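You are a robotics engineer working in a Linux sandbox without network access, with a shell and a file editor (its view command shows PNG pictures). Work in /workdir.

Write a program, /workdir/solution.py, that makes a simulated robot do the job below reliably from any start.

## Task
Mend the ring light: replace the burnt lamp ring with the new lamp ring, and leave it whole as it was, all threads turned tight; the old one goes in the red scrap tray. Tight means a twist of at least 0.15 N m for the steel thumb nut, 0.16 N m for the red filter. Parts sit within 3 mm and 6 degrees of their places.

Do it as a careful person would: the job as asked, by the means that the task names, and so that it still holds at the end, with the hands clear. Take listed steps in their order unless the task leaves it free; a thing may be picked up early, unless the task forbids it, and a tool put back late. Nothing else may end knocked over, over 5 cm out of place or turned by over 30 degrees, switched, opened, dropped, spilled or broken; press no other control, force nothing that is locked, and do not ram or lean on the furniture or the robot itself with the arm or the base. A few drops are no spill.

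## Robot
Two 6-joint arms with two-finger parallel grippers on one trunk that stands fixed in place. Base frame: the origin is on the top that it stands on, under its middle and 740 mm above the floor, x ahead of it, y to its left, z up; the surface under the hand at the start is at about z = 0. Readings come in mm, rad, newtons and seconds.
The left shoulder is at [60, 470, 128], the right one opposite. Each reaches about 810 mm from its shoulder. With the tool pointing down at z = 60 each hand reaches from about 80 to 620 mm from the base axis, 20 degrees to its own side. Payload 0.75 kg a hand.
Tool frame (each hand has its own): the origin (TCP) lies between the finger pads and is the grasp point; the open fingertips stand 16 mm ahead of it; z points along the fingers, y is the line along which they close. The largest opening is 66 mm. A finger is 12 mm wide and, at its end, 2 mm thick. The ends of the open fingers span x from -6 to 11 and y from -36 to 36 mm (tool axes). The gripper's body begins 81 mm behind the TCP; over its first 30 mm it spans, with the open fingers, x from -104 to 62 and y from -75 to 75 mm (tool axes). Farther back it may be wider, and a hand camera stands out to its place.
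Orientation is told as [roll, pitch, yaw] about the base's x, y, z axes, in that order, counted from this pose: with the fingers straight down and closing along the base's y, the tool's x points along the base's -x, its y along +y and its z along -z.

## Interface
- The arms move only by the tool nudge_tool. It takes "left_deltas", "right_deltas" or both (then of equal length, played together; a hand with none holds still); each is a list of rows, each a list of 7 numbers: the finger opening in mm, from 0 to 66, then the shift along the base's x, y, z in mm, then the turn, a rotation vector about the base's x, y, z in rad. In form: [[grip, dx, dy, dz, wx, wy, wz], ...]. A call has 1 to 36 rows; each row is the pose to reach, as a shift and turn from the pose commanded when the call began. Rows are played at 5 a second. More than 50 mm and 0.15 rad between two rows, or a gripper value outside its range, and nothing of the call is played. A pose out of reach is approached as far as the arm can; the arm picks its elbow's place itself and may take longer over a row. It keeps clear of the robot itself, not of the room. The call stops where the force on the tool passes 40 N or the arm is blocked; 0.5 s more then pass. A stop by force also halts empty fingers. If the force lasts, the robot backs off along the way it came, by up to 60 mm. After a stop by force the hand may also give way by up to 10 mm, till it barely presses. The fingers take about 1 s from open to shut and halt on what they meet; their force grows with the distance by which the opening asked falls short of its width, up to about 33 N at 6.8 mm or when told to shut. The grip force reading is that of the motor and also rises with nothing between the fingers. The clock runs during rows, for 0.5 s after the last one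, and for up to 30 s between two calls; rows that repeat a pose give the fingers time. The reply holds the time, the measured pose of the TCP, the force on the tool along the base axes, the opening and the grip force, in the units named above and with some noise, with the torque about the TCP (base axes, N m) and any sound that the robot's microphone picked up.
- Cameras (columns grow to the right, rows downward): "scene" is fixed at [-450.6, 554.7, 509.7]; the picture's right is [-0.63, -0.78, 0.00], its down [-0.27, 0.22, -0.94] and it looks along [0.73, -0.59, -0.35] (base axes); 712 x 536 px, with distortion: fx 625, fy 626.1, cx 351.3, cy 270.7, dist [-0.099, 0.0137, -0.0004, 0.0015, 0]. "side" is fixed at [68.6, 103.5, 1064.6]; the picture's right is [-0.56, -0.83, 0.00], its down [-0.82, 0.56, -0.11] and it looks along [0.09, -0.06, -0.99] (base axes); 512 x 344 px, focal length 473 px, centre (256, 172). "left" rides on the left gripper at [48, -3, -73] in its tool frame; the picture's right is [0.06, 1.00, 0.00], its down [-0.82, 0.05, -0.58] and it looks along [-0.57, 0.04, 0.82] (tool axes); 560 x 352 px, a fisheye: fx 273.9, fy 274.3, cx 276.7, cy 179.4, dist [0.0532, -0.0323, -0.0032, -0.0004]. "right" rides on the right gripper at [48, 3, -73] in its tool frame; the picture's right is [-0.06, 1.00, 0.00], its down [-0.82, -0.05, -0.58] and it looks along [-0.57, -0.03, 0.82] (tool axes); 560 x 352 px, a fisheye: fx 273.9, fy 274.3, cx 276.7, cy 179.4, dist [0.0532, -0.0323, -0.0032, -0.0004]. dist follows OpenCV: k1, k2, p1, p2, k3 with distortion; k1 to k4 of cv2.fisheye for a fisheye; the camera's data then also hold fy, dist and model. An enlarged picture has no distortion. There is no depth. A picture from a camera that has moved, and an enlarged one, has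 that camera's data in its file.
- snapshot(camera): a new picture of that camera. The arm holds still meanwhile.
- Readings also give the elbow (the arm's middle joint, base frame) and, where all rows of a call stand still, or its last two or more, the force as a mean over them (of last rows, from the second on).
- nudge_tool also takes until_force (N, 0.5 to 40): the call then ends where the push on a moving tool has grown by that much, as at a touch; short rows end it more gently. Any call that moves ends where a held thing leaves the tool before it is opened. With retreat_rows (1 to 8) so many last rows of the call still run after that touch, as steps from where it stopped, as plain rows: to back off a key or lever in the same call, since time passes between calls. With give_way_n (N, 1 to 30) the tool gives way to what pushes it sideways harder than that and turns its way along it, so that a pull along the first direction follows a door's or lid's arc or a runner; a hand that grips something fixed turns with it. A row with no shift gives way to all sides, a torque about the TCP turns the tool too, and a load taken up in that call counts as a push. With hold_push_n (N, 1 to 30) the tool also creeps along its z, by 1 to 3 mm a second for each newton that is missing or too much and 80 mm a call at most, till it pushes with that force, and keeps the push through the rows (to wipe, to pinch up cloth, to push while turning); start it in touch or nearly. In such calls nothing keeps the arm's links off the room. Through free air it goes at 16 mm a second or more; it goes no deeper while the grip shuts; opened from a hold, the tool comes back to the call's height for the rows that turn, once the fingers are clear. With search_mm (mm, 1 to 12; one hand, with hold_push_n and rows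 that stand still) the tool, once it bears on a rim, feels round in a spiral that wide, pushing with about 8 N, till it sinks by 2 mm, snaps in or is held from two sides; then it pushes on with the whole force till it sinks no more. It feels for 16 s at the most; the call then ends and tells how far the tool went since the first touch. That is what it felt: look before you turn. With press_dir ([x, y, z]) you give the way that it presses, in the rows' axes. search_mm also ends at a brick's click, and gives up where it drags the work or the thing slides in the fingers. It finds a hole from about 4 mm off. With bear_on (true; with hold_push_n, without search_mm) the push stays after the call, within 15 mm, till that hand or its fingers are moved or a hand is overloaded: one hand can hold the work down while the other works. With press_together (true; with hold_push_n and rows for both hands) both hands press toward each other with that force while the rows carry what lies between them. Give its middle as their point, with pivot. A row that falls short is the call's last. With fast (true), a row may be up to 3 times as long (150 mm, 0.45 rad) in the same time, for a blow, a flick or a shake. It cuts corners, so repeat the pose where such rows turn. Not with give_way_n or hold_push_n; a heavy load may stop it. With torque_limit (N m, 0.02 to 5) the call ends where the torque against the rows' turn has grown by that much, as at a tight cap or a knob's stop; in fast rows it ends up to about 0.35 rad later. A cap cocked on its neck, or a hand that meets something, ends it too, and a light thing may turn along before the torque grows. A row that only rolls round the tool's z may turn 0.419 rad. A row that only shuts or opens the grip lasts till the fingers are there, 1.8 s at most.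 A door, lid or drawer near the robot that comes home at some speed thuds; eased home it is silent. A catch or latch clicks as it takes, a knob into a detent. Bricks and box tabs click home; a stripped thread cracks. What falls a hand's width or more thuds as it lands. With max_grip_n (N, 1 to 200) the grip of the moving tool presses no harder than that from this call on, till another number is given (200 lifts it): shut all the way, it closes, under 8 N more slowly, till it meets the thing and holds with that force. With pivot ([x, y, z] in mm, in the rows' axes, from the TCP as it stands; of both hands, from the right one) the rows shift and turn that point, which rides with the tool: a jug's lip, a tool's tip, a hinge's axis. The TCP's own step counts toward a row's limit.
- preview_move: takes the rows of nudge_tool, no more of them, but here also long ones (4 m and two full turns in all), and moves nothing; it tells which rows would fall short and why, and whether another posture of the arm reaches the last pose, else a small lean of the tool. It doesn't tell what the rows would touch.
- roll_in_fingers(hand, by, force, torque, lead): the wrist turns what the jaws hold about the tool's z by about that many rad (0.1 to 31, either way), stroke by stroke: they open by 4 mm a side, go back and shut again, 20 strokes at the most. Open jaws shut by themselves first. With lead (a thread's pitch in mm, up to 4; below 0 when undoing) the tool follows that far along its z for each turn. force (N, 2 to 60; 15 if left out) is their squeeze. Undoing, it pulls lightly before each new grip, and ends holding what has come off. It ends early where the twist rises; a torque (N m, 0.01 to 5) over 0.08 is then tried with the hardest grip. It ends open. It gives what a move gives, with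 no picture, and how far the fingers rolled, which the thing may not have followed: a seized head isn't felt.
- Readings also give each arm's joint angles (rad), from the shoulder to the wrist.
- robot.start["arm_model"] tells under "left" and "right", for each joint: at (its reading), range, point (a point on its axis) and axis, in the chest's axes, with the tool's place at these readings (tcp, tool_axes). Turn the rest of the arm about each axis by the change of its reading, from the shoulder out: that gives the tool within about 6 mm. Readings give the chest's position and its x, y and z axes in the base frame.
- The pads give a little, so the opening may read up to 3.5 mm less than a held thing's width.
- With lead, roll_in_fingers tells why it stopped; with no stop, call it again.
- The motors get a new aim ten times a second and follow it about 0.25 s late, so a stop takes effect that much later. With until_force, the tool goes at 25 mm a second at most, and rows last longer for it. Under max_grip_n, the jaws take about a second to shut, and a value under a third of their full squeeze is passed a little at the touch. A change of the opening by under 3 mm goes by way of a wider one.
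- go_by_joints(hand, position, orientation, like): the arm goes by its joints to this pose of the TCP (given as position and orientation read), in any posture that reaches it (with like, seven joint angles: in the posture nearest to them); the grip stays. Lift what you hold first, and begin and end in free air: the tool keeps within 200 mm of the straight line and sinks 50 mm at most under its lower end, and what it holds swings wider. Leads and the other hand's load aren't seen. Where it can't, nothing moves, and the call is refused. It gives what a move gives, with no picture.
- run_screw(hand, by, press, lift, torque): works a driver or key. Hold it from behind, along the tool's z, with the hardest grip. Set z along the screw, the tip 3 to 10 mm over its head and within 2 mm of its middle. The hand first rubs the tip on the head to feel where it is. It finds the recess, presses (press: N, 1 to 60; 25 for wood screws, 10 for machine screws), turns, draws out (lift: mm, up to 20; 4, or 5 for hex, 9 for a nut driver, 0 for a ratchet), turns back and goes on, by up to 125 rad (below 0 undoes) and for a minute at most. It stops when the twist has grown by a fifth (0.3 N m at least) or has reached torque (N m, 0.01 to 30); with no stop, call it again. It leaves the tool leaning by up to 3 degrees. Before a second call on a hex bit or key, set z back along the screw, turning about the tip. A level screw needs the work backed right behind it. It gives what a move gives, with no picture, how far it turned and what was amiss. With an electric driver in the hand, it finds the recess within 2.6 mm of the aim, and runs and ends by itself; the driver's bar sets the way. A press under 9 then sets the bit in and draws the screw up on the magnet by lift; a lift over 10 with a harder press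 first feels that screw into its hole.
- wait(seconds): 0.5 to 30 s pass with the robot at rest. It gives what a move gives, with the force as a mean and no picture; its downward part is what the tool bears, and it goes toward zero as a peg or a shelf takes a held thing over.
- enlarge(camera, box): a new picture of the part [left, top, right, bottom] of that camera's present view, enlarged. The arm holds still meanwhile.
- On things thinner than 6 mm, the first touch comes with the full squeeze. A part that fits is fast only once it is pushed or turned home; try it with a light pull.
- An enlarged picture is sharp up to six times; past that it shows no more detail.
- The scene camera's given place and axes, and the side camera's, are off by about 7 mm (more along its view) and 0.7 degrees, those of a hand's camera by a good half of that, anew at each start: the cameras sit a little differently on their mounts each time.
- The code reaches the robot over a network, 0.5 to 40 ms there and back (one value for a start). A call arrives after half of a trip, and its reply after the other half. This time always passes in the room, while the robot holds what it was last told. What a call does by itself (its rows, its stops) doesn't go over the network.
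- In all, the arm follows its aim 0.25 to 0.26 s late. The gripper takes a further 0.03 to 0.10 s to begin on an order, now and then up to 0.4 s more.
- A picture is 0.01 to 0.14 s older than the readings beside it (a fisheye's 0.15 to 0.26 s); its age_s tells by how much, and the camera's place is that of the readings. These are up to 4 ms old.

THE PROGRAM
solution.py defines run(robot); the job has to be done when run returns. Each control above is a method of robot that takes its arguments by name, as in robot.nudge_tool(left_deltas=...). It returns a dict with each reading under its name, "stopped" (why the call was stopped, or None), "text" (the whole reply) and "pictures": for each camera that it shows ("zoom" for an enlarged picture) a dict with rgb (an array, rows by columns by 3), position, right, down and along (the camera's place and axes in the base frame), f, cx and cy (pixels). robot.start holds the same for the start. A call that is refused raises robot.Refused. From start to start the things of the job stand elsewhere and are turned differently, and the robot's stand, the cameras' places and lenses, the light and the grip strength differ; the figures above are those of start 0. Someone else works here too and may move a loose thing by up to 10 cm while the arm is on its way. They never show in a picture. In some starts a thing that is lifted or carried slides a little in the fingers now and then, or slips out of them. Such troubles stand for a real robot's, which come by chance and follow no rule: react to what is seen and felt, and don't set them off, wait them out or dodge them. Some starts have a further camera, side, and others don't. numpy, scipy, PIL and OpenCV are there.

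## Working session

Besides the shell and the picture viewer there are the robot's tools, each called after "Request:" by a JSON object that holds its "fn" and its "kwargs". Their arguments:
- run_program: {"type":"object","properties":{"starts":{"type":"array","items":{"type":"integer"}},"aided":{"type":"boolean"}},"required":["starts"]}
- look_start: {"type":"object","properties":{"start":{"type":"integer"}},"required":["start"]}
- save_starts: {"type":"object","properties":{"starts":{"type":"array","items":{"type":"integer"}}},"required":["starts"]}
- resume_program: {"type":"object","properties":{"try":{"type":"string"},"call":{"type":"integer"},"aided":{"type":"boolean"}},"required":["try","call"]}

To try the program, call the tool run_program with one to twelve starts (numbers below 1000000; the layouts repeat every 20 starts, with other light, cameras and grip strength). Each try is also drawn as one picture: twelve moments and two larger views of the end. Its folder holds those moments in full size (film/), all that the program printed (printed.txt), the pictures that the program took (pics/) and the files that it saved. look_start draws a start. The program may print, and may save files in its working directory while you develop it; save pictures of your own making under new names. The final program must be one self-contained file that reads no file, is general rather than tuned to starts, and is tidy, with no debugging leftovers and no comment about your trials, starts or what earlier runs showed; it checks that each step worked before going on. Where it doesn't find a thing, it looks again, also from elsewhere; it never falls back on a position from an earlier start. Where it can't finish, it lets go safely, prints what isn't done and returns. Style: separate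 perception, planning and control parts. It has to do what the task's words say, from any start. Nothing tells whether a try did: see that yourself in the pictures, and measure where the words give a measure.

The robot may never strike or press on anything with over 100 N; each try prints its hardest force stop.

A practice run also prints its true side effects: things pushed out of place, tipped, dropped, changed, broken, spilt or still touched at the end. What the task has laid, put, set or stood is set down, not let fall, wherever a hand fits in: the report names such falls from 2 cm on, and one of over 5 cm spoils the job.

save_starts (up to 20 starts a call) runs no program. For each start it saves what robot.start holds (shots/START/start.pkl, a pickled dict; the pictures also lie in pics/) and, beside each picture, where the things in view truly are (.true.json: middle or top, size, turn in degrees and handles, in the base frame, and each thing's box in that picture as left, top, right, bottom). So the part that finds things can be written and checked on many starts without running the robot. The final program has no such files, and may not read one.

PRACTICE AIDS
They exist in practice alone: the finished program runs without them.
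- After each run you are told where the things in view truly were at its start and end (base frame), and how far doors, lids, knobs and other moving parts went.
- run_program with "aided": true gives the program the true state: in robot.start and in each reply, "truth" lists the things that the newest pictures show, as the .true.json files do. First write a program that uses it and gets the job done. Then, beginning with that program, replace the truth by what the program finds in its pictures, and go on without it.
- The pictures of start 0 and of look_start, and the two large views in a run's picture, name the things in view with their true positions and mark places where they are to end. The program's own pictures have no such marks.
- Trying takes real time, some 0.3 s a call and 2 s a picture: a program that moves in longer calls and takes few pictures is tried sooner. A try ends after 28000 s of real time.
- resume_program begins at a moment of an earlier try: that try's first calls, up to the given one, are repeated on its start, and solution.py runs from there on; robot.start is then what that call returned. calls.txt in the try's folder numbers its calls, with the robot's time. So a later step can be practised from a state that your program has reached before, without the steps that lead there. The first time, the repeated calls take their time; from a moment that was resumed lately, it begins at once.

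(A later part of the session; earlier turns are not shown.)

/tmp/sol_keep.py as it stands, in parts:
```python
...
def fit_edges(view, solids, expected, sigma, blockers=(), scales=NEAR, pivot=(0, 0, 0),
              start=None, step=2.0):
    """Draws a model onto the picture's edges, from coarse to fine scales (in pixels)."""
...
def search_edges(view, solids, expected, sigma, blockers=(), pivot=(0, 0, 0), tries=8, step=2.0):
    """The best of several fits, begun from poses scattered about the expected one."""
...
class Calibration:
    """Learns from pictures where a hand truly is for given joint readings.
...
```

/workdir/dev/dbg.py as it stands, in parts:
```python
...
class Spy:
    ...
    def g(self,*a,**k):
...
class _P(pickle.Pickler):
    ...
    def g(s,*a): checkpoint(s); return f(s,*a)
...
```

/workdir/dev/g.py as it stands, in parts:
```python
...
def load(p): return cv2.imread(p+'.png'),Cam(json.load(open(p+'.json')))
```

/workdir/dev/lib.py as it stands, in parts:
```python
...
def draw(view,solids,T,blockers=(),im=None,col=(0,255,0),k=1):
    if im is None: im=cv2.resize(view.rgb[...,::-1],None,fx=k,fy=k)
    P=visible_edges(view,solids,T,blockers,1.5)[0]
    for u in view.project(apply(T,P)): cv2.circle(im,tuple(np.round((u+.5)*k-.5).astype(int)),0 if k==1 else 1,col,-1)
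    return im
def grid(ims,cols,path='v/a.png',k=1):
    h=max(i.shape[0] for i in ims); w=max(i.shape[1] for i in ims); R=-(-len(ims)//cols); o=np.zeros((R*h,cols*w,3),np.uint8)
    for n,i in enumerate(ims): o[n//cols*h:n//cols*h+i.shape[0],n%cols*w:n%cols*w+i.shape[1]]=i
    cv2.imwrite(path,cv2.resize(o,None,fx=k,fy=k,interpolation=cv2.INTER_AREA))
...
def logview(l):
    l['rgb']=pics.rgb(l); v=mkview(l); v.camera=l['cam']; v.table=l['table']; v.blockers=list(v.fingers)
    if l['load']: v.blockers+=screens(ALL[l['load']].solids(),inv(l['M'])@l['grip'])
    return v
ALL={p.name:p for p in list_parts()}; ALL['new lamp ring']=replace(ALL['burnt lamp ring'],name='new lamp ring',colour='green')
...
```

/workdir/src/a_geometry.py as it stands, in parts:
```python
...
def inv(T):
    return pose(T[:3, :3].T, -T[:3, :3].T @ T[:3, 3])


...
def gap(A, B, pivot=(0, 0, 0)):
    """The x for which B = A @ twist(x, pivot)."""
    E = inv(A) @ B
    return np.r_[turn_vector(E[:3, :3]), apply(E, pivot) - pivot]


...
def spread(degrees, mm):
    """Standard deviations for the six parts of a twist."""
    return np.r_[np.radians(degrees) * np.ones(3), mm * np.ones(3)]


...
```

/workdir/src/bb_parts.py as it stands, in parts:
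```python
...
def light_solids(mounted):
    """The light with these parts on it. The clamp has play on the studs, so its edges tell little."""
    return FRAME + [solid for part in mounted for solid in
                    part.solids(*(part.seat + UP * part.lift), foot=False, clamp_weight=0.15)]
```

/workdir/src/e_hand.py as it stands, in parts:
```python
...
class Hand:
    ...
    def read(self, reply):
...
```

Request:
{"fn": "run_program", "kwargs": {"starts": [83,93,91,120,121,122,124,125,126,127,128,129], "aided": true}}

```text
start 83: the program ran to its end; ended at 1348 s after 819 calls; force stops 0; side effects: none; picture: runs/031_start83/film.png
truly, at the start (base frame, mm): lamp ring middle [153.0, -113.0, 7.0], turned -78.0 degrees; reflector ring middle [310.0, 30.0, 82.0], turned -90.0 degrees; diffuser ring middle [310.0, 30.0, 93.0], turned -90.0 degrees; polariser ring middle [310.0, 30.0, 103.0], turned -90.0 degrees; lamp clamp middle [310.0, 30.0, 113.0], turned -90.0 degrees; steel thumb nut middle [310.0, 73.0, 125.0], turned -90.0 degrees; steel thumb nut middle [310.0, -13.0, 125.0], turned -90.0 degrees; red filter middle [310.0, 30.0, 124.0], turned -90.0 degrees; burnt lamp ring middle [310.0, 30.0, 69.0], turned -90.0 degrees; red scrap tray top [280.0, -270.0, 4.0], turned -90.0 degrees; scrap tray middle [280.0, -270.0, 14.0], turned -90.0 degrees; ring light leaflet middle [573.0, -62.0, 133.0], turned -93.0 degrees
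truly, at the end (base frame, mm): lamp ring middle [311.0, 30.0, 69.0], turned -78.0 degrees; reflector ring middle [310.0, 29.0, 82.0], turned -90.0 degrees; diffuser ring middle [311.0, 30.0, 93.0], turned -90.0 degrees; polariser ring middle [311.0, 30.0, 103.0], turned -90.0 degrees; lamp clamp middle [311.0, 30.0, 113.0], turned -90.0 degrees; steel thumb nut middle [310.0, 73.0, 125.0], turned 139.0 degrees; steel thumb nut middle [310.0, -13.0, 125.0], turned 151.0 degrees; red filter middle [310.0, 30.0, 124.0], turned -52.0 degrees; burnt lamp ring middle [282.0, -268.0, 11.0], turned -27.0 degrees; red scrap tray top [280.0, -270.0, 4.0], turned -90.0 degrees; scrap tray middle [280.0, -270.0, 14.0], turned -90.0 degrees; notebook middle [600.0, 490.0, 7.0], turned -82.0 degrees
The ring light is mended.

start 93: the program ran to its end; ended at 854 s after 529 calls; force stops 0; side effects: none; picture: runs/031_start93/film.png
truly, at the start (base frame, mm): lamp ring middle [360.0, -178.0, 7.0], turned -91.0 degrees; reflector ring middle [260.0, -20.0, 82.0], turned -90.0 degrees; diffuser ring middle [260.0, -20.0, 93.0], turned -90.0 degrees; polariser ring middle [260.0, -20.0, 103.0], turned -90.0 degrees; lamp clamp middle [260.0, -20.0, 113.0], turned -90.0 degrees; steel thumb nut middle [260.0, 23.0, 125.0], turned -90.0 degrees; steel thumb nut middle [260.0, -63.0, 125.0], turned -90.0 degrees; red filter middle [260.0, -20.0, 124.0], turned -90.0 degrees; burnt lamp ring middle [260.0, -20.0, 69.0], turned -90.0 degrees; red scrap tray top [216.0, -227.0, 4.0], turned -99.0 degrees; scrap tray middle [216.0, -227.0, 14.0], turned -99.0 degrees; notebook middle [550.0, 440.0, 7.0], turned -82.0 degrees; ring light leaflet middle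 [533.0, -23.0, 133.0], turned -96.0 degrees
truly, at the end (base frame, mm): lamp ring middle [260.0, -19.0, 69.0], turned -91.0 degrees; reflector ring middle [260.0, -19.0, 82.0], turned -91.0 degrees; diffuser ring middle [260.0, -19.0, 93.0], turned -89.0 degrees; polariser ring middle [260.0, -19.0, 103.0], turned -99.0 degrees; lamp clamp middle [345.0, -181.0, 4.0], turned 90.0 degrees; steel thumb nut middle [340.0, 116.0, 8.0], turned 28.0 degrees; steel thumb nut middle [367.0, -92.0, 8.0], turned 58.0 degrees; red filter middle [115.0, -144.0, 7.0], turned -38.0 degrees; burnt lamp ring middle [218.0, -225.0, 11.0], turned -39.0 degrees; red scrap tray top [216.0, -227.0, 4.0], turned -99.0 degrees; scrap tray middle [216.0, -227.0, 14.0], turned -99.0 degrees; notebook middle [550.0, 440.0, 7.0], turned -82.0 degrees; pen pot middle [600.0, -520.0, 49.0], turned -90.0 degrees
Amiss: the light does not look as it should.
Amiss: the light does not look as it should.
Amiss: the light does not look as it should.
Amiss: the light does not look as it should.
Amiss: the light does not look as it should.
Amiss: the light does not look as it should.
Not done: put on the lamp clamp; put on the left thumb nut; put on the right thumb nut; put on the red filter.

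start 91: the program ran to its end; ended at 1407 s after 884 calls; force stops 0; side effects: none; picture: runs/031_start91/film.png
truly, at the start (base frame, mm): lamp ring middle [200.0, -213.0, 7.0], turned -46.0 degrees; reflector ring middle [360.0, 80.0, 82.0], turned -90.0 degrees; diffuser ring middle [360.0, 80.0, 93.0], turned -90.0 degrees; polariser ring middle [360.0, 80.0, 103.0], turned -90.0 degrees; lamp clamp middle [360.0, 80.0, 113.0], turned -90.0 degrees; steel thumb nut middle [360.0, 123.0, 125.0], turned -90.0 degrees; steel thumb nut middle [360.0, 37.0, 125.0], turned -90.0 degrees; red filter middle [360.0, 80.0, 124.0], turned -90.0 degrees; burnt lamp ring middle [360.0, 80.0, 69.0], turned -90.0 degrees; red scrap tray top [247.0, 74.0, 4.0], turned 7.0 degrees; scrap tray middle [247.0, 74.0, 14.0], turned 7.0 degrees; ring light leaflet middle [607.0, 148.0, 133.0], turned -89.0 degrees
truly, at the end (base frame, mm): lamp ring middle [361.0, 80.0, 69.0], turned 178.0 degrees; reflector ring middle [361.0, 80.0, 82.0], turned -89.0 degrees; diffuser ring middle [361.0, 80.0, 93.0], turned -91.0 degrees; polariser ring middle [361.0, 80.0, 103.0], turned -97.0 degrees; lamp clamp middle [360.0, 79.0, 113.0], turned -90.0 degrees; steel thumb nut middle [360.0, 123.0, 125.0], turned 155.0 degrees; steel thumb nut middle [360.0, 37.0, 125.0], turned 169.0 degrees; red filter middle [360.0, 80.0, 124.0], turned -72.0 degrees; burnt lamp ring middle [250.0, 75.0, 11.0], turned -90.0 degrees; red scrap tray top [247.0, 74.0, 4.0], turned 7.0 degrees; scrap tray middle [247.0, 74.0, 14.0], turned 7.0 degrees
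Amiss: the lamp clamp sticks.
The ring light is mended.

start 120: the program ran to its end; ended at 1274 s after 781 calls; force stops 0; side effects: none; picture: runs/031_start120/film.png
truly, at the start (base frame, mm): lamp ring middle [128.0, 112.0, 7.0], turned 10.0 degrees; reflector ring middle [260.0, 80.0, 82.0], turned -90.0 degrees; diffuser ring middle [260.0, 80.0, 93.0], turned -90.0 degrees; polariser ring middle [260.0, 80.0, 103.0], turned -90.0 degrees; lamp clamp middle [260.0, 80.0, 113.0], turned -90.0 degrees; steel thumb nut middle [260.0, 123.0, 125.0], turned -90.0 degrees; steel thumb nut middle [260.0, 37.0, 125.0], turned -90.0 degrees; red filter middle [260.0, 80.0, 124.0], turned -90.0 degrees; burnt lamp ring middle [260.0, 80.0, 69.0], turned -90.0 degrees; red scrap tray top [230.0, -220.0, 4.0], turned -90.0 degrees; ring light leaflet middle [505.0, 198.0, 133.0], turned -80.0 degrees; scrap tray middle [230.0, -220.0, 14.0], turned -90.0 degrees
truly, at the end (base frame, mm): lamp ring middle [261.0, 80.0, 69.0], turned 9.0 degrees; reflector ring middle [260.0, 79.0, 82.0], turned -78.0 degrees; diffuser ring middle [260.0, 81.0, 93.0], turned -79.0 degrees; polariser ring middle [260.0, 81.0, 103.0], turned -89.0 degrees; lamp clamp middle [260.0, 80.0, 113.0], turned -90.0 degrees; steel thumb nut middle [260.0, 123.0, 125.0], turned 175.0 degrees; steel thumb nut middle [260.0, 37.0, 125.0], turned 151.0 degrees; red filter middle [260.0, 80.0, 124.0], turned -86.0 degrees; burnt lamp ring middle [232.0, -218.0, 11.0], turned -70.0 degrees; red scrap tray top [230.0, -220.0, 4.0], turned -90.0 degrees; scrap tray middle [230.0, -220.0, 14.0], turned -90.0 degrees; ring light leaflet middle [505.0, 198.0, 133.0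], turned -80.0 degrees; pen pot middle [600.0, -420.0, 49.0], turned -90.0 degrees; notebook middle [550.0, 540.0, 7.0], turned -82.0 degrees
The ring light is mended.

start 121: the program ran to its end; ended at 1412 s after 852 calls; force stops 0; side effects: none; picture: runs/031_start121/film.png
truly, at the start (base frame, mm): lamp ring middle [226.0, -146.0, 7.0], turned -85.0 degrees; reflector ring middle [260.0, 30.0, 82.0], turned -90.0 degrees; diffuser ring middle [260.0, 30.0, 93.0], turned -90.0 degrees; polariser ring middle [260.0, 30.0, 103.0], turned -90.0 degrees; lamp clamp middle [260.0, 30.0, 113.0], turned -90.0 degrees; steel thumb nut middle [260.0, 73.0, 125.0], turned -90.0 degrees; steel thumb nut middle [260.0, -13.0, 125.0], turned -90.0 degrees; red filter middle [260.0, 30.0, 124.0], turned -90.0 degrees; burnt lamp ring middle [260.0, 30.0, 69.0], turned -90.0 degrees; red scrap tray top [230.0, -270.0, 4.0], turned -90.0 degrees; ring light leaflet middle [443.0, 60.0, 133.0], turned -97.0 degrees; scrap tray middle [230.0, -270.0, 14.0], turned -90.0 degrees
truly, at the end (base frame, mm): lamp ring middle [259.0, 30.0, 69.0], turned 45.0 degrees; reflector ring middle [260.0, 30.0, 82.0], turned -89.0 degrees; diffuser ring middle [260.0, 29.0, 93.0], turned -90.0 degrees; polariser ring middle [261.0, 30.0, 103.0], turned -90.0 degrees; lamp clamp middle [260.0, 29.0, 113.0], turned -90.0 degrees; steel thumb nut middle [260.0, 73.0, 125.0], turned 169.0 degrees; steel thumb nut middle [260.0, -13.0, 125.0], turned 164.0 degrees; red filter middle [260.0, 30.0, 124.0], turned -74.0 degrees; burnt lamp ring middle [231.0, -268.0, 11.0], turned 141.0 degrees; red scrap tray top [230.0, -270.0, 4.0], turned -90.0 degrees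; scrap tray middle [230.0, -270.0, 14.0], turned -90.0 degrees; notebook middle [550.0, 490.0, 7.0], turned -82.0 degrees; pen pot middle [600.0, -470.0, 49.0], turned -90.0 degrees; ring light leaflet middle [443.0, 60.0, 133.0], turned -97.0 degrees
The ring light is mended.

start 122: the program ran to its end; ended at 1303 s after 795 calls; force stops 0; side effects: none; picture: runs/031_start122/film.png
truly, at the start (base frame, mm): lamp ring middle [162.0, 93.0, 7.0], turned 175.0 degrees; reflector ring middle [310.0, 30.0, 82.0], turned -90.0 degrees; diffuser ring middle [310.0, 30.0, 93.0], turned -90.0 degrees; polariser ring middle [310.0, 30.0, 103.0], turned -90.0 degrees; lamp clamp middle [310.0, 30.0, 113.0], turned -90.0 degrees; steel thumb nut middle [310.0, 73.0, 125.0], turned -90.0 degrees; steel thumb nut middle [310.0, -13.0, 125.0], turned -90.0 degrees; red filter middle [310.0, 30.0, 124.0], turned -90.0 degrees; burnt lamp ring middle [310.0, 30.0, 69.0], turned -90.0 degrees; red scrap tray top [339.0, -130.0, 4.0], turned 67.0 degrees; scrap tray middle [339.0, -130.0, 14.0], turned 67.0 degrees; ring light leaflet middle [601.0, 68.0, 133.0], turned -95.0 degrees
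truly, at the end (base frame, mm): lamp ring middle [310.0, 29.0, 69.0], turned 174.0 degrees; reflector ring middle [310.0, 29.0, 82.0], turned -91.0 degrees; diffuser ring middle [311.0, 29.0, 93.0], turned -80.0 degrees; polariser ring middle [310.0, 29.0, 103.0], turned -30.0 degrees; lamp clamp middle [309.0, 30.0, 113.0], turned -90.0 degrees; steel thumb nut middle [310.0, 73.0, 125.0], turned 163.0 degrees; steel thumb nut middle [310.0, -13.0, 125.0], turned 151.0 degrees; red filter middle [310.0, 30.0, 124.0], turned -69.0 degrees; burnt lamp ring middle [340.0, -129.0, 11.0], turned -30.0 degrees; red scrap tray top [339.0, -130.0, 4.0], turned 67.0 degrees; notebook middle [600.0, 490.0, 7.0], turned -82.0 degrees; scrap tray middle [339.0, -130.0, 14.0], turned 67.0 degrees
The ring light is mended.

start 124: the program ran to its end; ended at 1269 s after 773 calls; force stops 0; side effects: none; picture: runs/031_start124/film.png
truly, at the start (base frame, mm): lamp ring middle [337.0, 149.0, 7.0], turned -112.0 degrees; reflector ring middle [260.0, 80.0, 82.0], turned -90.0 degrees; diffuser ring middle [260.0, 80.0, 93.0], turned -90.0 degrees; polariser ring middle [260.0, 80.0, 103.0], turned -90.0 degrees; lamp clamp middle [260.0, 80.0, 113.0], turned -90.0 degrees; steel thumb nut middle [260.0, 123.0, 125.0], turned -90.0 degrees; steel thumb nut middle [260.0, 37.0, 125.0], turned -90.0 degrees; red filter middle [260.0, 80.0, 124.0], turned -90.0 degrees; burnt lamp ring middle [260.0, 80.0, 69.0], turned -90.0 degrees; red scrap tray top [230.0, -220.0, 4.0], turned -90.0 degrees; scrap tray middle [230.0, -220.0, 14.0], turned -90.0 degrees; ring light leaflet middle [507.0, 2.0, 133.0], turned -94.0 degrees
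truly, at the end (base frame, mm): lamp ring middle [260.0, 79.0, 69.0], turned 139.0 degrees; reflector ring middle [261.0, 80.0, 82.0], turned -90.0 degrees; diffuser ring middle [260.0, 79.0, 93.0], turned -89.0 degrees; polariser ring middle [261.0, 79.0, 103.0], turned -91.0 degrees; lamp clamp middle [261.0, 80.0, 113.0], turned -90.0 degrees; steel thumb nut middle [260.0, 123.0, 125.0], turned -43.0 degrees; steel thumb nut middle [260.0, 37.0, 125.0], turned 155.0 degrees; red filter middle [260.0, 80.0, 124.0], turned -69.0 degrees; burnt lamp ring middle [232.0, -219.0, 11.0], turned 150.0 degrees; red scrap tray top [230.0, -220.0, 4.0], turned -90.0 degrees; scrap tray middle [230.0, -220.0, 14.0], turned -90.0 degrees; notebook middle [550.0, 540.0, 7.0], turned -82.0 degrees; pen pot middle [600.0, -420.0, 49.0], turned -90.0 degrees
The ring light is mended.

start 125: the program ran to its end; ended at 1320 s after 792 calls; force stops 0; side effects: none; picture: runs/031_start125/film.png
truly, at the start (base frame, mm): lamp ring middle [292.0, -44.0, 7.0], turned 163.0 degrees; reflector ring middle [260.0, 80.0, 82.0], turned -90.0 degrees; diffuser ring middle [260.0, 80.0, 93.0], turned -90.0 degrees; polariser ring middle [260.0, 80.0, 103.0], turned -90.0 degrees; lamp clamp middle [260.0, 80.0, 113.0], turned -90.0 degrees; steel thumb nut middle [260.0, 123.0, 125.0], turned -90.0 degrees; steel thumb nut middle [260.0, 37.0, 125.0], turned -90.0 degrees; red filter middle [260.0, 80.0, 124.0], turned -90.0 degrees; burnt lamp ring middle [260.0, 80.0, 69.0], turned -90.0 degrees; red scrap tray top [230.0, -220.0, 4.0], turned -90.0 degrees; ring light leaflet middle [507.0, 196.0, 133.0], turned -78.0 degrees; scrap tray middle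 [230.0, -220.0, 14.0], turned -90.0 degrees
truly, at the end (base frame, mm): lamp ring middle [260.0, 79.0, 69.0], turned -177.0 degrees; reflector ring middle [260.0, 79.0, 82.0], turned -89.0 degrees; diffuser ring middle [260.0, 79.0, 93.0], turned -89.0 degrees; polariser ring middle [260.0, 79.0, 103.0], turned -90.0 degrees; lamp clamp middle [260.0, 80.0, 113.0], turned -90.0 degrees; steel thumb nut middle [260.0, 123.0, 125.0], turned 127.0 degrees; steel thumb nut middle [260.0, 37.0, 125.0], turned 168.0 degrees; red filter middle [260.0, 80.0, 124.0], turned -60.0 degrees; burnt lamp ring middle [229.0, -217.0, 11.0], turned 11.0 degrees; red scrap tray top [230.0, -220.0, 4.0], turned -90.0 degrees; scrap tray middle [230.0, -220.0, 14.0], turned -90.0 degrees; ring light leaflet middle [507.0, 196.0, 133.0], turned -78.0 degrees
The ring light is mended.

start 126: the program ran to its end; ended at 1291 s after 774 calls; force stops 0; side effects: none; picture: runs/031_start126/film.png
truly, at the start (base frame, mm): lamp ring middle [177.0, 14.0, 7.0], turned -29.0 degrees; reflector ring middle [260.0, 80.0, 82.0], turned -90.0 degrees; diffuser ring middle [260.0, 80.0, 93.0], turned -90.0 degrees; polariser ring middle [260.0, 80.0, 103.0], turned -90.0 degrees; lamp clamp middle [260.0, 80.0, 113.0], turned -90.0 degrees; steel thumb nut middle [260.0, 123.0, 125.0], turned -90.0 degrees; steel thumb nut middle [260.0, 37.0, 125.0], turned -90.0 degrees; red filter middle [260.0, 80.0, 124.0], turned -90.0 degrees; burnt lamp ring middle [260.0, 80.0, 69.0], turned -90.0 degrees; red scrap tray top [230.0, -220.0, 4.0], turned -90.0 degrees; ring light leaflet middle [477.0, 67.0, 133.0], turned -85.0 degrees; scrap tray middle [230.0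, -220.0, 14.0], turned -90.0 degrees
truly, at the end (base frame, mm): lamp ring middle [261.0, 80.0, 69.0], turned -34.0 degrees; reflector ring middle [261.0, 80.0, 82.0], turned -91.0 degrees; diffuser ring middle [260.0, 79.0, 93.0], turned -88.0 degrees; polariser ring middle [260.0, 79.0, 103.0], turned -89.0 degrees; lamp clamp middle [260.0, 79.0, 113.0], turned -90.0 degrees; steel thumb nut middle [260.0, 123.0, 125.0], turned 175.0 degrees; steel thumb nut middle [260.0, 37.0, 125.0], turned 167.0 degrees; red filter middle [260.0, 80.0, 124.0], turned -71.0 degrees; burnt lamp ring middle [229.0, -217.0, 11.0], turned 30.0 degrees; red scrap tray top [230.0, -220.0, 4.0], turned -90.0 degrees; scrap tray middle [230.0, -220.0, 14.0], turned -90.0 degrees; notebook middle [550.0, 540.0, 7.0], turned -82.0 degrees; pen pot middle [600.0, -420.0, 49.0], turned -90.0 degrees; ring light leaflet middle [477.0, 67.0, 133.0], turned -85.0 degrees
The ring light is mended.

start 127: the program ran to its end; ended at 1403 s after 859 calls; force stops 0; side effects: none; picture: runs/031_start127/film.png
truly, at the start (base frame, mm): lamp ring middle [323.0, -118.0, 7.0], turned -15.0 degrees; reflector ring middle [360.0, 30.0, 82.0], turned -90.0 degrees; diffuser ring middle [360.0, 30.0, 93.0], turned -90.0 degrees; polariser ring middle [360.0, 30.0, 103.0], turned -90.0 degrees; lamp clamp middle [360.0, 30.0, 113.0], turned -90.0 degrees; steel thumb nut middle [360.0, 73.0, 125.0], turned -90.0 degrees; steel thumb nut middle [360.0, -13.0, 125.0], turned -90.0 degrees; red filter middle [360.0, 30.0, 124.0], turned -90.0 degrees; burnt lamp ring middle [360.0, 30.0, 69.0], turned -90.0 degrees; red scrap tray top [259.0, 2.0, 4.0], turned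 -87.0 degrees; scrap tray middle [259.0, 2.0, 14.0], turned -87.0 degrees; ring light leaflet middle [545.0, -27.0, 133.0], turned -103.0 degrees
truly, at the end (base frame, mm): lamp ring middle [361.0, 30.0, 69.0], turned 174.0 degrees; reflector ring middle [360.0, 29.0, 82.0], turned -50.0 degrees; diffuser ring middle [360.0, 29.0, 93.0], turned -87.0 degrees; polariser ring middle [361.0, 30.0, 103.0], turned -90.0 degrees; lamp clamp middle [360.0, 31.0, 113.0], turned -90.0 degrees; steel thumb nut middle [360.0, 73.0, 125.0], turned 135.0 degrees; steel thumb nut middle [360.0, -13.0, 125.0], turned 172.0 degrees; red filter middle [360.0, 30.0, 124.0], turned -68.0 degrees; burnt lamp ring middle [264.0, 2.0, 11.0], turned -150.0 degrees; red scrap tray top [259.0, 2.0, 4.0], turned -87.0 degrees; notebook middle [650.0, 490.0, 7.0], turned -82.0 degrees
Amiss: the fingers do not get round the reflector ring.
The ring light is mended.

start 128: the program ran to its end; ended at 1527 s after 986 calls; force stops 0; side effects: none; picture: runs/031_start128/film.png
truly, at the start (base frame, mm): lamp ring middle [279.0, -201.0, 7.0], turned -133.0 degrees; reflector ring middle [360.0, -20.0, 82.0], turned -90.0 degrees; diffuser ring middle [360.0, -20.0, 93.0], turned -90.0 degrees; polariser ring middle [360.0, -20.0, 103.0], turned -90.0 degrees; lamp clamp middle [360.0, -20.0, 113.0], turned -90.0 degrees; steel thumb nut middle [360.0, 23.0, 125.0], turned -90.0 degrees; steel thumb nut middle [360.0, -63.0, 125.0], turned -90.0 degrees; red filter middle [360.0, -20.0, 124.0], turned -90.0 degrees; burnt lamp ring middle [360.0, -20.0, 69.0], turned -90.0 degrees; red scrap tray top [330.0, -320.0, 4.0], turned -90.0 degrees; scrap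 tray middle [330.0, -320.0, 14.0], turned -90.0 degrees; notebook middle [650.0, 440.0, 7.0], turned -82.0 degrees
truly, at the end (base frame, mm): lamp ring middle [360.0, -20.0, 69.0], turned -134.0 degrees; reflector ring middle [361.0, -19.0, 82.0], turned -90.0 degrees; diffuser ring middle [360.0, -19.0, 93.0], turned -10.0 degrees; polariser ring middle [361.0, -20.0, 103.0], turned -90.0 degrees; lamp clamp middle [360.0, -21.0, 113.0], turned -90.0 degrees; steel thumb nut middle [360.0, 23.0, 125.0], turned -104.0 degrees; steel thumb nut middle [360.0, -63.0, 125.0], turned 167.0 degrees; red filter middle [360.0, -20.0, 124.0], turned -73.0 degrees; burnt lamp ring middle [331.0, -319.0, 11.0], turned -31.0 degrees; red scrap tray top [330.0, -320.0, 4.0], turned -90.0 degrees; scrap tray middle [330.0, -320.0, 14.0], turned -90.0 degrees
The ring light is mended.

start 129: the program ran to its end; ended at 1311 s after 825 calls; force stops 0; side effects: none; picture: runs/031_start129/film.png
truly, at the start (base frame, mm): lamp ring middle [214.0, 16.0, 7.0], turned -73.0 degrees; reflector ring middle [360.0, 80.0, 82.0], turned -90.0 degrees; diffuser ring middle [360.0, 80.0, 93.0], turned -90.0 degrees; polariser ring middle [360.0, 80.0, 103.0], turned -90.0 degrees; lamp clamp middle [360.0, 80.0, 113.0], turned -90.0 degrees; steel thumb nut middle [360.0, 123.0, 125.0], turned -90.0 degrees; steel thumb nut middle [360.0, 37.0, 125.0], turned -90.0 degrees; red filter middle [360.0, 80.0, 124.0], turned -90.0 degrees; burnt lamp ring middle [360.0, 80.0, 69.0], turned -90.0 degrees; red scrap tray top [403.0, -71.0, 4.0], turned 27.0 degrees; scrap tray middle [403.0, -71.0, 14.0], turned 27.0 degrees; ring light leaflet middle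 [653.0, 151.0, 133.0], turned -86.0 degrees
truly, at the end (base frame, mm): lamp ring middle [361.0, 80.0, 69.0], turned -73.0 degrees; reflector ring middle [360.0, 80.0, 82.0], turned -90.0 degrees; diffuser ring middle [360.0, 79.0, 93.0], turned -88.0 degrees; polariser ring middle [360.0, 79.0, 103.0], turned -90.0 degrees; lamp clamp middle [360.0, 79.0, 113.0], turned -90.0 degrees; steel thumb nut middle [360.0, 123.0, 125.0], turned 160.0 degrees; steel thumb nut middle [360.0, 37.0, 125.0], turned -178.0 degrees; red filter middle [360.0, 80.0, 124.0], turned -72.0 degrees; burnt lamp ring middle [405.0, -69.0, 11.0], turned 131.0 degrees; red scrap tray top [403.0, -71.0, 4.0], turned 27.0 degrees; pen pot middle [700.0, -420.0, 49.0], turned -90.0 degrees
The ring light is mended.
```

```bash
cd /workdir; tail -75 runs/031_start93/log.txt | cut -c1-200
```

```text
 484  790    grip [-1.5  0.4 -0.  -0.   0.2  1.3] w 50.1 at [260.4  -9.8 114.5] [([261.0, -20.0, 119.0], -99.0, 1)]
 484  790    sight 0.66 [-0.4  0.   0.2 -1.8  0.9  0.1]
 485  792    push [-0.9  0.7  2.5] [262.6  -6.6 118.1] yaw 92 w 50.1 F [2.  4.7 0.2] tw -0.00
 486  793    push [-0.7  0.9  2.6] [262.3  -6.9 116. ] yaw 92 w 50.1 F [1.4 3.4 0.5] tw 0.00
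 487  794    push [-0.7  0.8  0.7] [262.3  -6.9 115.9] yaw 92 w 50.1 F [0.4 3.2 1.4] tw 0.01
 488  795    push [-0.7  0.8 -1.3] [262.3  -6.9 115.9] yaw 92 w 50.1 F [-0.2 -1.7  2.5] tw 0.04
 489  796    push [-0.8  0.6 -2.7] [262.4  -6.7 115.3] yaw 92 w 50.1 F [1.  3.8 8.6] tw 0.00
 489  796    touch True -0.3 [1.  3.8 8.6]
 491  799   push [-0.2 -0.2  3. ] [262.5  -6.6 133.8] yaw 92 w 65.0 F [ 2.4  4.1 -0.3] tw 0.03
 492  799   sight 0.64 [ 0.4 -0.  -0.2  1.2 -0.5 -0.8]
 492  799   lift polariser ring 0.21 [(103.0, -99.0, 0)] 
 492  799  > put_on lamp clamp
 492  799   > fetch right lamp clamp
 492  799    > pick_up right lamp clamp
 493  802     travel right [140.3 -25.8  62. ]/92 [-1.2  1.4  3.1] 
 495  804     find lamp clamp [139.6 -29.5   0. ]/-177  [([136.0, -36.0, 4.0], -89.0, 0)]
 497  808     travel right [139.4 -26.8  33. ]/93 [-0.4 -0.6  0.2] 
 498  808     find lamp clamp [137.4 -29.4   0. ]/-177  [([136.0, -36.0, 4.0], -89.0, 0)]
 499  811     settle 1.2 True [ 0.2 -0.2  1. ]
 501  814     push [-0.1  0.5  0.6] [137.  -26.9  51.6] yaw 93 w 50.8 F [-0.2  0.1 -1. ] tw 0.02
 502  814     grip [ 0.   0.  -0.1 -0.   0.1  2.1] w 50.8 at [137.2 -29.9  35.3] [([135.0, -36.0, 39.0], -89.0, 0)]
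 502  814   > set_on right lamp clamp 1.60
 504  818    travel right [261.5  -6.6 157.4]/92 [ 0.8 -0.7  1.3] 
 505  818    grip [ 0.   0.1 -0.1 -0.   0.2  2.1] w 50.8 at [260.9  -8.8 139.7] [([260.0, -19.0, 143.0], -90.0, 0)]
 505  818   ! set_on the light does not look as it should
 505  818  > clear_hands
 505  818  > put_on lamp clamp
 505  818   > fetch right lamp clamp
 505  818   > set_on right lamp clamp 1.60
 506  820    travel right [261.5  -6.6 157.4]/92 [-0.7  0.1  1.4] 
 507  820    grip [ 0.1  0.1 -0.1 -0.   0.1  2.1] w 50.8 at [262.4  -9.6 139.6] [([261.0, -20.0, 142.0], -91.0, 0)]
 507  820   ! set_on the light does not look as it should
 507  820  > clear_hands
 507  820  > put_on lamp clamp
 507  820   > fetch right lamp clamp
 507  820   > set_on right lamp clamp 1.60
 508  821    travel right [261.5  -6.6 157.4]/92 [ 0.8  0.4 -2.9] 
 509  821    grip [ 0.1  0.2 -0.1 -0.   0.1  2.1] w 50.8 at [260.8  -9.9 143.9] [([258.0, -20.0, 147.0], -90.0, 0)]
 509  821   ! set_on the light does not look as it should
 509  821  > clear_hands
 509  821  > put_on lamp clamp
 509  821   > fetch right lamp clamp
 509  821   > set_on right lamp clamp 1.60
 510  823    travel right [261.6  -6.6 157.4]/92 [0.5 0.5 1. ] 
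 511  823    grip [ 0.1  0.2 -0.1 -0.   0.1  2.1] w 50.8 at [261.1 -10.  140. ] [([260.0, -20.0, 143.0], -90.0, 1)]
 511  823   ! set_on the light does not look as it should
 511  823  > clear_hands
 511  823  > put_on lamp clamp
 511  823   > fetch right lamp clamp
 511  823   > set_on right lamp clamp 1.60
 512  824    travel right [261.6  -6.6 157.4]/92 [-0.  -0.9  0.9] 
 513  824    grip [ 0.1  0.3 -0.1 -0.   0.1  2.1] w 50.8 at [261.7  -8.6 140.2] [([261.0, -19.0, 143.0], -90.0, 1)]
 513  824   ! set_on the light does not look as it should
 513  824  > clear_hands
 513  824  > put_on lamp clamp
 513  824   > fetch right lamp clamp
 513  824   > set_on right lamp clamp 1.60
 514  826    travel right [261.6  -6.6 157.4]/92 [-0.3  0.6  0. ] 
 515  826    grip [ 0.1  0.3 -0.1 -0.   0.1  2.1] w 50.8 at [261.9 -10.2 141. ] [([261.0, -21.0, 144.0], -91.0, 0)]
 515  826   ! set_on the light does not look as it should
 515  826  > clear_hands
 515  826  > park right [right]
 516  833   travel right [ 351.7 -220.9  170. ]/-88 [-0.6  0.3 -1.2] 
 518  835   travel right [ 350.1 -172.9   62. ]/-88 [-1.4  2.  -0.8] 
 519  835   grip [ 0.1  0.2 -0.1 -0.1  0.2  2.1] w 50.8 at [ 351.3 -171.9   46.4] [([345.0, -183.0, 48.0], 90.0, 1)]
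 521  838   push [ 0.4 -0.5  1. ] [ 349.7 -172.4   20.3] yaw -88 w 50.8 F [ 0.2 -0.1 -1.2] tw -0.02
 522  840   push [-0.3 -0.6  0.2] [ 350.4 -172.4   19.1] yaw -88 w 50.8 F [-1.9 -1.7 -1.3] tw -0.04
 523  841   push [-1.3 -1.3 -1.4] [ 351.3 -171.7   18.7] yaw -88 w 50.8 F [-0.4 -0.8 -0.1] tw -0.02
 524  842   push [-1.2 -1.2 -3.1] [ 351.2 -171.8   18.5] yaw -88 w 50.8 F [-1.5 -0.1  3.8] tw 0.06
 525  843   push [-1.2 -1.2 -5. ] [ 351.2 -171.8   18.3] yaw -88 w 50.8 F [-2.7 -1.4  8.2] tw 0.06
 525  843   touch True 2.0 [-2.7 -1.4  8.2]
 527  846   push [-0.8 -0.3  0.3] [ 352.2 -171.3   61.7] yaw -88 w 63.0 F [ 0.3  0.  -0.8] tw -0.05
 528  846   find lamp clamp [ 350.9 -168.7    0. ]/2  [([345.0, -181.0, 4.0], 90.0, 0)]
 528  846   lower_to [ 350. -170.    0.]/2 True
 529  854  cpu 95.766140939
```

```bash
cd /workdir; cat src/c_vision.py; cat dev/pics.py
```

```text
# ======================================================================================
# Perception
# ======================================================================================

class View:
    """A picture with its camera's data."""

    def __init__(self, picture):
        self.rgb = np.ascontiguousarray(picture["rgb"])
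        self.focal = np.array([picture["f"], picture.get("fy", picture["f"])])
        self.centre = np.array([picture["cx"], picture["cy"]])
        self.model, self.dist = picture.get("model"), picture.get("dist")
        axes = orthonormal([picture["right"], picture["down"], picture["along"]])
        self.camera = pose(axes, picture["position"])
        self.tone = cv2.GaussianBlur(16 * np.sqrt(self.rgb.astype(np.float32) + 8), (0, 0), 0.8)
        self.smooth = cv2.GaussianBlur(self.rgb.astype(np.float32), (0, 0), 1.2)
        self.blockers, self.table = [], None

    def project(self, Q):
        """The pixels of points given in the camera's frame."""
        if self.model == "fisheye":
            r = np.maximum(np.hypot(Q[:, 0], Q[:, 1]), 1e-9)
            a = np.minimum(np.arctan2(r, Q[:, 2]), 1.3)
            bent = a * (1 + sum(k * a ** (2 * i + 2) for i, k in enumerate(self.dist)))
            return Q[:, :2] * (bent / r)[:, None] * self.focal + self.centre
        flat = Q[:, :2] / np.maximum(Q[:, 2:], 1)
        if self.model is not None:
            r2 = np.minimum((flat ** 2).sum(1, keepdims=True), 1.5)
            flat = flat * (1 + self.dist[0] * r2 + self.dist[1] * r2 ** 2)
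        return flat * self.focal + self.centre

    def shows(self, Q, border=4):
        """Which of these points (camera frame) fall within the picture."""
        u = self.project(Q)
        size = np.array(self.rgb.shape[1::-1])
        ahead = Q[:, 2] > np.maximum(5, 0.56 * np.linalg.norm(Q, axis=1))
        return ahead & (u > border).all(1) & (u < size - 1 - border).all(1)

    def sees(self, Q):
        """Which of these points (camera frame) are shown, and not hidden by the hand or its load."""
        return unhidden(Q, self.shows(Q), self.blockers)

    def edge_peaks(self, pixels, normals, reach):
        """Where, and how strongly, the picture changes along a normal through each pixel."""
        offsets = np.arange(-reach - 2.0, reach + 2.5)
        tangents = np.c_[-normals[:, 1], normals[:, 0]]
        profile = 0
        for beside in (-2, 0, 2):
            at = (pixels + beside * tangents)[:, None] + offsets[:, None] * normals[:, None]
            profile = profile + cv2.remap(self.tone, at.astype(np.float32), None, cv2.INTER_LINEAR,
                                          borderMode=cv2.BORDER_REPLICATE) / 3
        slope = np.linalg.norm(profile[:, 2:] - profile[:, :-2], axis=2) / 2
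        before, here, after = slope[:, :-2], slope[:, 1:-1], slope[:, 2:]
        peak = (here > before) & (here >= after)
        fraction = 0.5 * (before - after) / np.minimum(before - 2 * here + after, -1e-6)
        return offsets[2:-2] + np.where(peak, fraction, 0), np.where(peak, here, 0)


def hidden(points, eye, planes):
    """Which points a convex solid hides from an eye."""
    a = points @ planes[:, :3].T + planes[:, 3]
    b = planes[:, :3] @ eye + planes[:, 3]
    with np.errstate(divide="ignore", invalid="ignore"):
        crossing = a / (a - b)
    enter = np.where(a > b, crossing, -np.inf).max(1)
    leave = np.where(a < b, crossing, np.inf).min(1)
    return (np.maximum(enter, 0.004) < np.minimum(leave, 1)) & ~((a > 0) & (b > 0)).any(1)


def unhidden(Q, seen, blockers):
    """Which of the seen points (camera frame) no blocker hides."""
    seen = seen.copy()
    for planes in blockers:
        rest = np.flatnonzero(seen)
        seen[rest[hidden(Q[rest], np.zeros(3), planes)]] = False
    return seen


def screens(solids, T):
    """The solids of a thing at T (camera frame), as planes that may hide other things."""
    return [solid.planes @ inv(T) for solid in solids]


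def visible_edges(view, solids, T, blockers, step):
    """Edge points of a thing at T (camera frame) that the view shows, with directions and weights."""
    eye = inv(T)[:3, 3]
    found = [(i, *solid.edges(eye, step)) for i, solid in enumerate(solids) if solid.weight]
    owner = np.concatenate([np.full(len(points), i) for i, points, _ in found])
    P, D = (np.concatenate([entry[k] for entry in found]) for k in (1, 2))
    Q = apply(T, P)
    seen = view.shows(Q)
    for i, solid in enumerate(solids):
        others = np.flatnonzero(seen & (owner != i))
        seen[others[hidden(P[others], eye, solid.planes)]] = False
    seen = unhidden(Q, seen, blockers)
    return P[seen], D[seen], np.array([solid.weight for solid in solids])[owner[seen]]


@dataclass
class Fit:
    """A thing's pose in a camera's frame, the share of its edges found, and the pose's weight."""

    T: np.ndarray
    score: float = 0.0
    information: np.ndarray = None

    def whitener(self, floor):
        covariance = np.linalg.inv(self.information) + np.diag(floor ** 2)
        return np.linalg.cholesky(np.linalg.inv(covariance)).T


FINE = (3, 2, 1.3, 1)
NEAR = (10, 7, 5) + FINE
FAR = (25, 16) + NEAR


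def fit_edges(view, solids, expected, sigma, blockers=(), scales=NEAR, pivot=(0, 0, 0),
              start=None, step=2.0):
    """Draws a model onto the picture's edges, from coarse to fine scales (in pixels)."""
    T = expected if start is None else start
    pivot, prior = np.array(pivot, float), np.diag(1 / sigma ** 2)
    for scale in scales:
        P, D, weights = visible_edges(view, solids, T, blockers, step)
        if len(P) < 12:
            return Fit(T)
        Q = apply(T, P)
        pixels = view.project(Q)
        along = view.project(Q + 0.2 * D @ T[:3, :3].T) - pixels
        length = np.maximum(np.linalg.norm(along, axis=1), 1e-9)
        normals = np.c_[along[:, 1], -along[:, 0]] / length[:, None]
        weights = weights * np.minimum(1, length / 0.2 * Q[:, 2] / view.focal[0])
        offsets, slope = view.edge_peaks(pixels, normals, int(2.5 * scale + 1))
        rank = slope / np.maximum(slope.max(1, keepdims=True), 1e-6)
        strength = slope ** 2 / (slope ** 2 + 25) * np.sqrt(np.minimum(1, rank + 0.05))
        for _ in range(4):
            Q = apply(T, P)
            misses = offsets - ((view.project(Q) - pixels) * normals).sum(1, keepdims=True)
            likely = strength * np.exp(-0.5 * (misses / scale) ** 2)
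            total = likely.sum(1)
            residual = (likely * misses).sum(1) / np.maximum(total, 1e-9)
            w = weights * total / (total + 0.15) / (4 * scale ** 2)
            n = normals * view.focal
            pull = np.c_[n, -(n * Q[:, :2]).sum(1) / Q[:, 2]] / Q[:, 2:] @ T[:3, :3]
            J = np.c_[np.cross(P - pivot, pull), pull]
            H = (J.T * w) @ J + prior
            x = np.linalg.solve(H, J.T @ (w * residual) - prior @ gap(expected, T, pivot))
            T = T @ twist(x, pivot)
    return Fit(T, float(likely.max(1) @ weights / weights.sum()), H)


def search_edges(view, solids, expected, sigma, blockers=(), pivot=(0, 0, 0), tries=8, step=2.0):
    """The best of several fits, begun from poses scattered about the expected one."""
    pivot, dice = np.array(pivot, float), np.random.default_rng(0)
    fits = []
    for k in range(tries):
        start = expected @ twist(dice.normal(size=6) * sigma * 0.7 * (k > 1), pivot)
        scales = (FAR if k % 2 else NEAR)[:-2]
        fits.append(fit_edges(view, solids, expected, sigma, blockers, scales, pivot, start, 1.5 * step))
    best = max(fits, key=lambda fit: fit.score - 0.004 * np.sum((gap(expected, fit.T, pivot) / sigma) ** 2))
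    return fit_edges(view, solids, expected, sigma, blockers, FINE[1:], pivot, best.T, step)


class Calibration:
    """Learns from pictures where a hand truly is for given joint readings.

    Its unknowns are the joints' zero errors, the camera's seat on the hand and a shift of the
    whole arm. What they leave unexplained in the last picture is kept as a local correction.
    """

    PRIOR = np.r_[np.full(6, 0.04), spread(0.4, 4), 20, 20, 5]
    PIVOT = np.array([0.0, 0.0, 100.0])

    def __init__(self, arm, mount):
        self.arm, self.nominal_mount = arm, mount
        self.x = np.zeros(15)
        self.fingers, self.sightings, self.local = None, [], np.eye(4)

    @property
    def mount(self):
        return self.nominal_mount @ twist(self.x[6:12])

    def modelled(self, q, x=None):
        x = self.x if x is None else x
        return shift(*x[12:]) @ self.arm.forward(q + x[:6])

    def tool(self, q):
        return self.local @ self.modelled(q)

    def joints(self, T, near):
        goal = shift(*-self.x[12:]) @ inv(self.local) @ T
        return self.arm.inverse(goal, near + self.x[:6]) - self.x[:6]

    def add_fingers(self, fit):
        self.fingers = fit.T, fit.whitener(spread(0.6, 0.1))
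        self.solve()

    def add_sighting(self, q, fit, place):
        """Takes in that a thing whose place is known was seen at joint angles q."""
        if len(self.sightings) < 14 and all(abs(q - old[0]).max() > 0.1 for old in self.sightings):
            self.sightings.append((q, fit.T, fit.whitener(spread(0.2, 0.8)), place))
            self.solve()
        self.local = place @ inv(fit.T) @ inv(self.modelled(q) @ self.mount)

    def solve(self):
        def residuals(x):
            mount = self.nominal_mount @ twist(x[6:12])
            rows = [x / self.PRIOR]
            if self.fingers:
                rows.append(self.fingers[1] @ gap(self.fingers[0], inv(mount)))
            for q, seen, whitener, place in self.sightings:
                rows.append(whitener @ gap(seen, inv(self.modelled(q, x) @ mount) @ place, self.PIVOT))
            return np.concatenate(rows)

        self.x = least_squares(residuals, self.x, x_scale=self.PRIOR, loss="soft_l1", f_scale=2.5,
                               max_nfev=12).x


import pickle,sys,os,glob,cv2,numpy as np
def load(run):
    run=glob.glob('/workdir/runs/%s*'%run)[0] if not os.path.isdir(run) else run
    L=pickle.load(open(run+'/log.pkl','rb')); F=sorted((f for f in glob.glob(run+'/pics/*.png') if not os.path.basename(f).startswith('000')),key=lambda f:int(os.path.basename(f).split('_')[0]))
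    for l,f in zip(L,F[len(F)-len(L):] if len(F)>=len(L) else F): l['file']=f
    return L
def rgb(l): return cv2.imread(l['file'])[...,::-1]
if __name__=='__main__':
    L=load(sys.argv[1]); ns=[int(a) for a in sys.argv[3:]]; k=float(sys.argv[2])
    ims=[]
    for l in L:
        if l['n'] in ns:
            im=cv2.resize(cv2.imread(l['file']),None,fx=k,fy=k,interpolation=cv2.INTER_AREA); cv2.putText(im,str(l['n']),(3,14),0,.5,(0,255,255),1); ims.append(im)
    cols=min(len(ims),max(1,int(1400/ims[0].shape[1]))); h=max(i.shape[0] for i in ims); w=max(i.shape[1] for i in ims); R=-(-len(ims)//cols); o=np.zeros((R*h,cols*w,3),np.uint8)
    for n,i in enumerate(ims): o[n//cols*h:n//cols*h+i.shape[0],n%cols*w:n%cols*w+i.shape[1]]=i
    cv2.imwrite('/workdir/v/a.png',o)
```

```bash
cd /workdir; cat > dev/t60.py <<'E'
exec(open('/workdir/dev/lib.py').read())
L=pics.load('031_start93'); ims=[]
for l in L:
    if l['n'] in(484,492,505,507):
        v=logview(l); sol=light_solids([ALL[n] for n in l['mounted']]); T=inv(v.camera)@l['light']
        f=fit_edges(v,sol,T,spread(.5,3),v.blockers,pivot=Calibration.PIVOT); g=search_edges(v,sol,T,spread(1,4),v.blockers,Calibration.PIVOT,8)
        print(l['n'],f.score,g.score,gap(T,f.T,Calibration.PIVOT)*[57,57,57,1,1,1],gap(T,g.T,Calibration.PIVOT)*[57,57,57,1,1,1])
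        ims+=[v.rgb[...,::-1],draw(v,sol,f.T,v.blockers)]
grid(ims[2:6],2,k=.8)
E
python3 dev/t60.py
```

```text
484 0.6579975187598981 0.650780968206742 [-0.37  0.02  0.22 -1.76  0.93  0.12] [-0.41  0.03  0.24 -1.77  0.96  0.14]
492 0.6353926666413475 0.6092519797680525 [ 0.39 -0.03 -0.21  1.16 -0.55 -0.8 ] [ 1.17 -0.02 -0.21  1.17 -0.56 -0.83]
505 0.0 0.0 [ 0.  0.  0.  0.  0. -0.] [ 0.  0.  0.  0.  0. -0.]
507 0.0 0.0 [ 0.  0.  0.  0.  0. -0.] [ 0.  0.  0.  0.  0. -0.]
```

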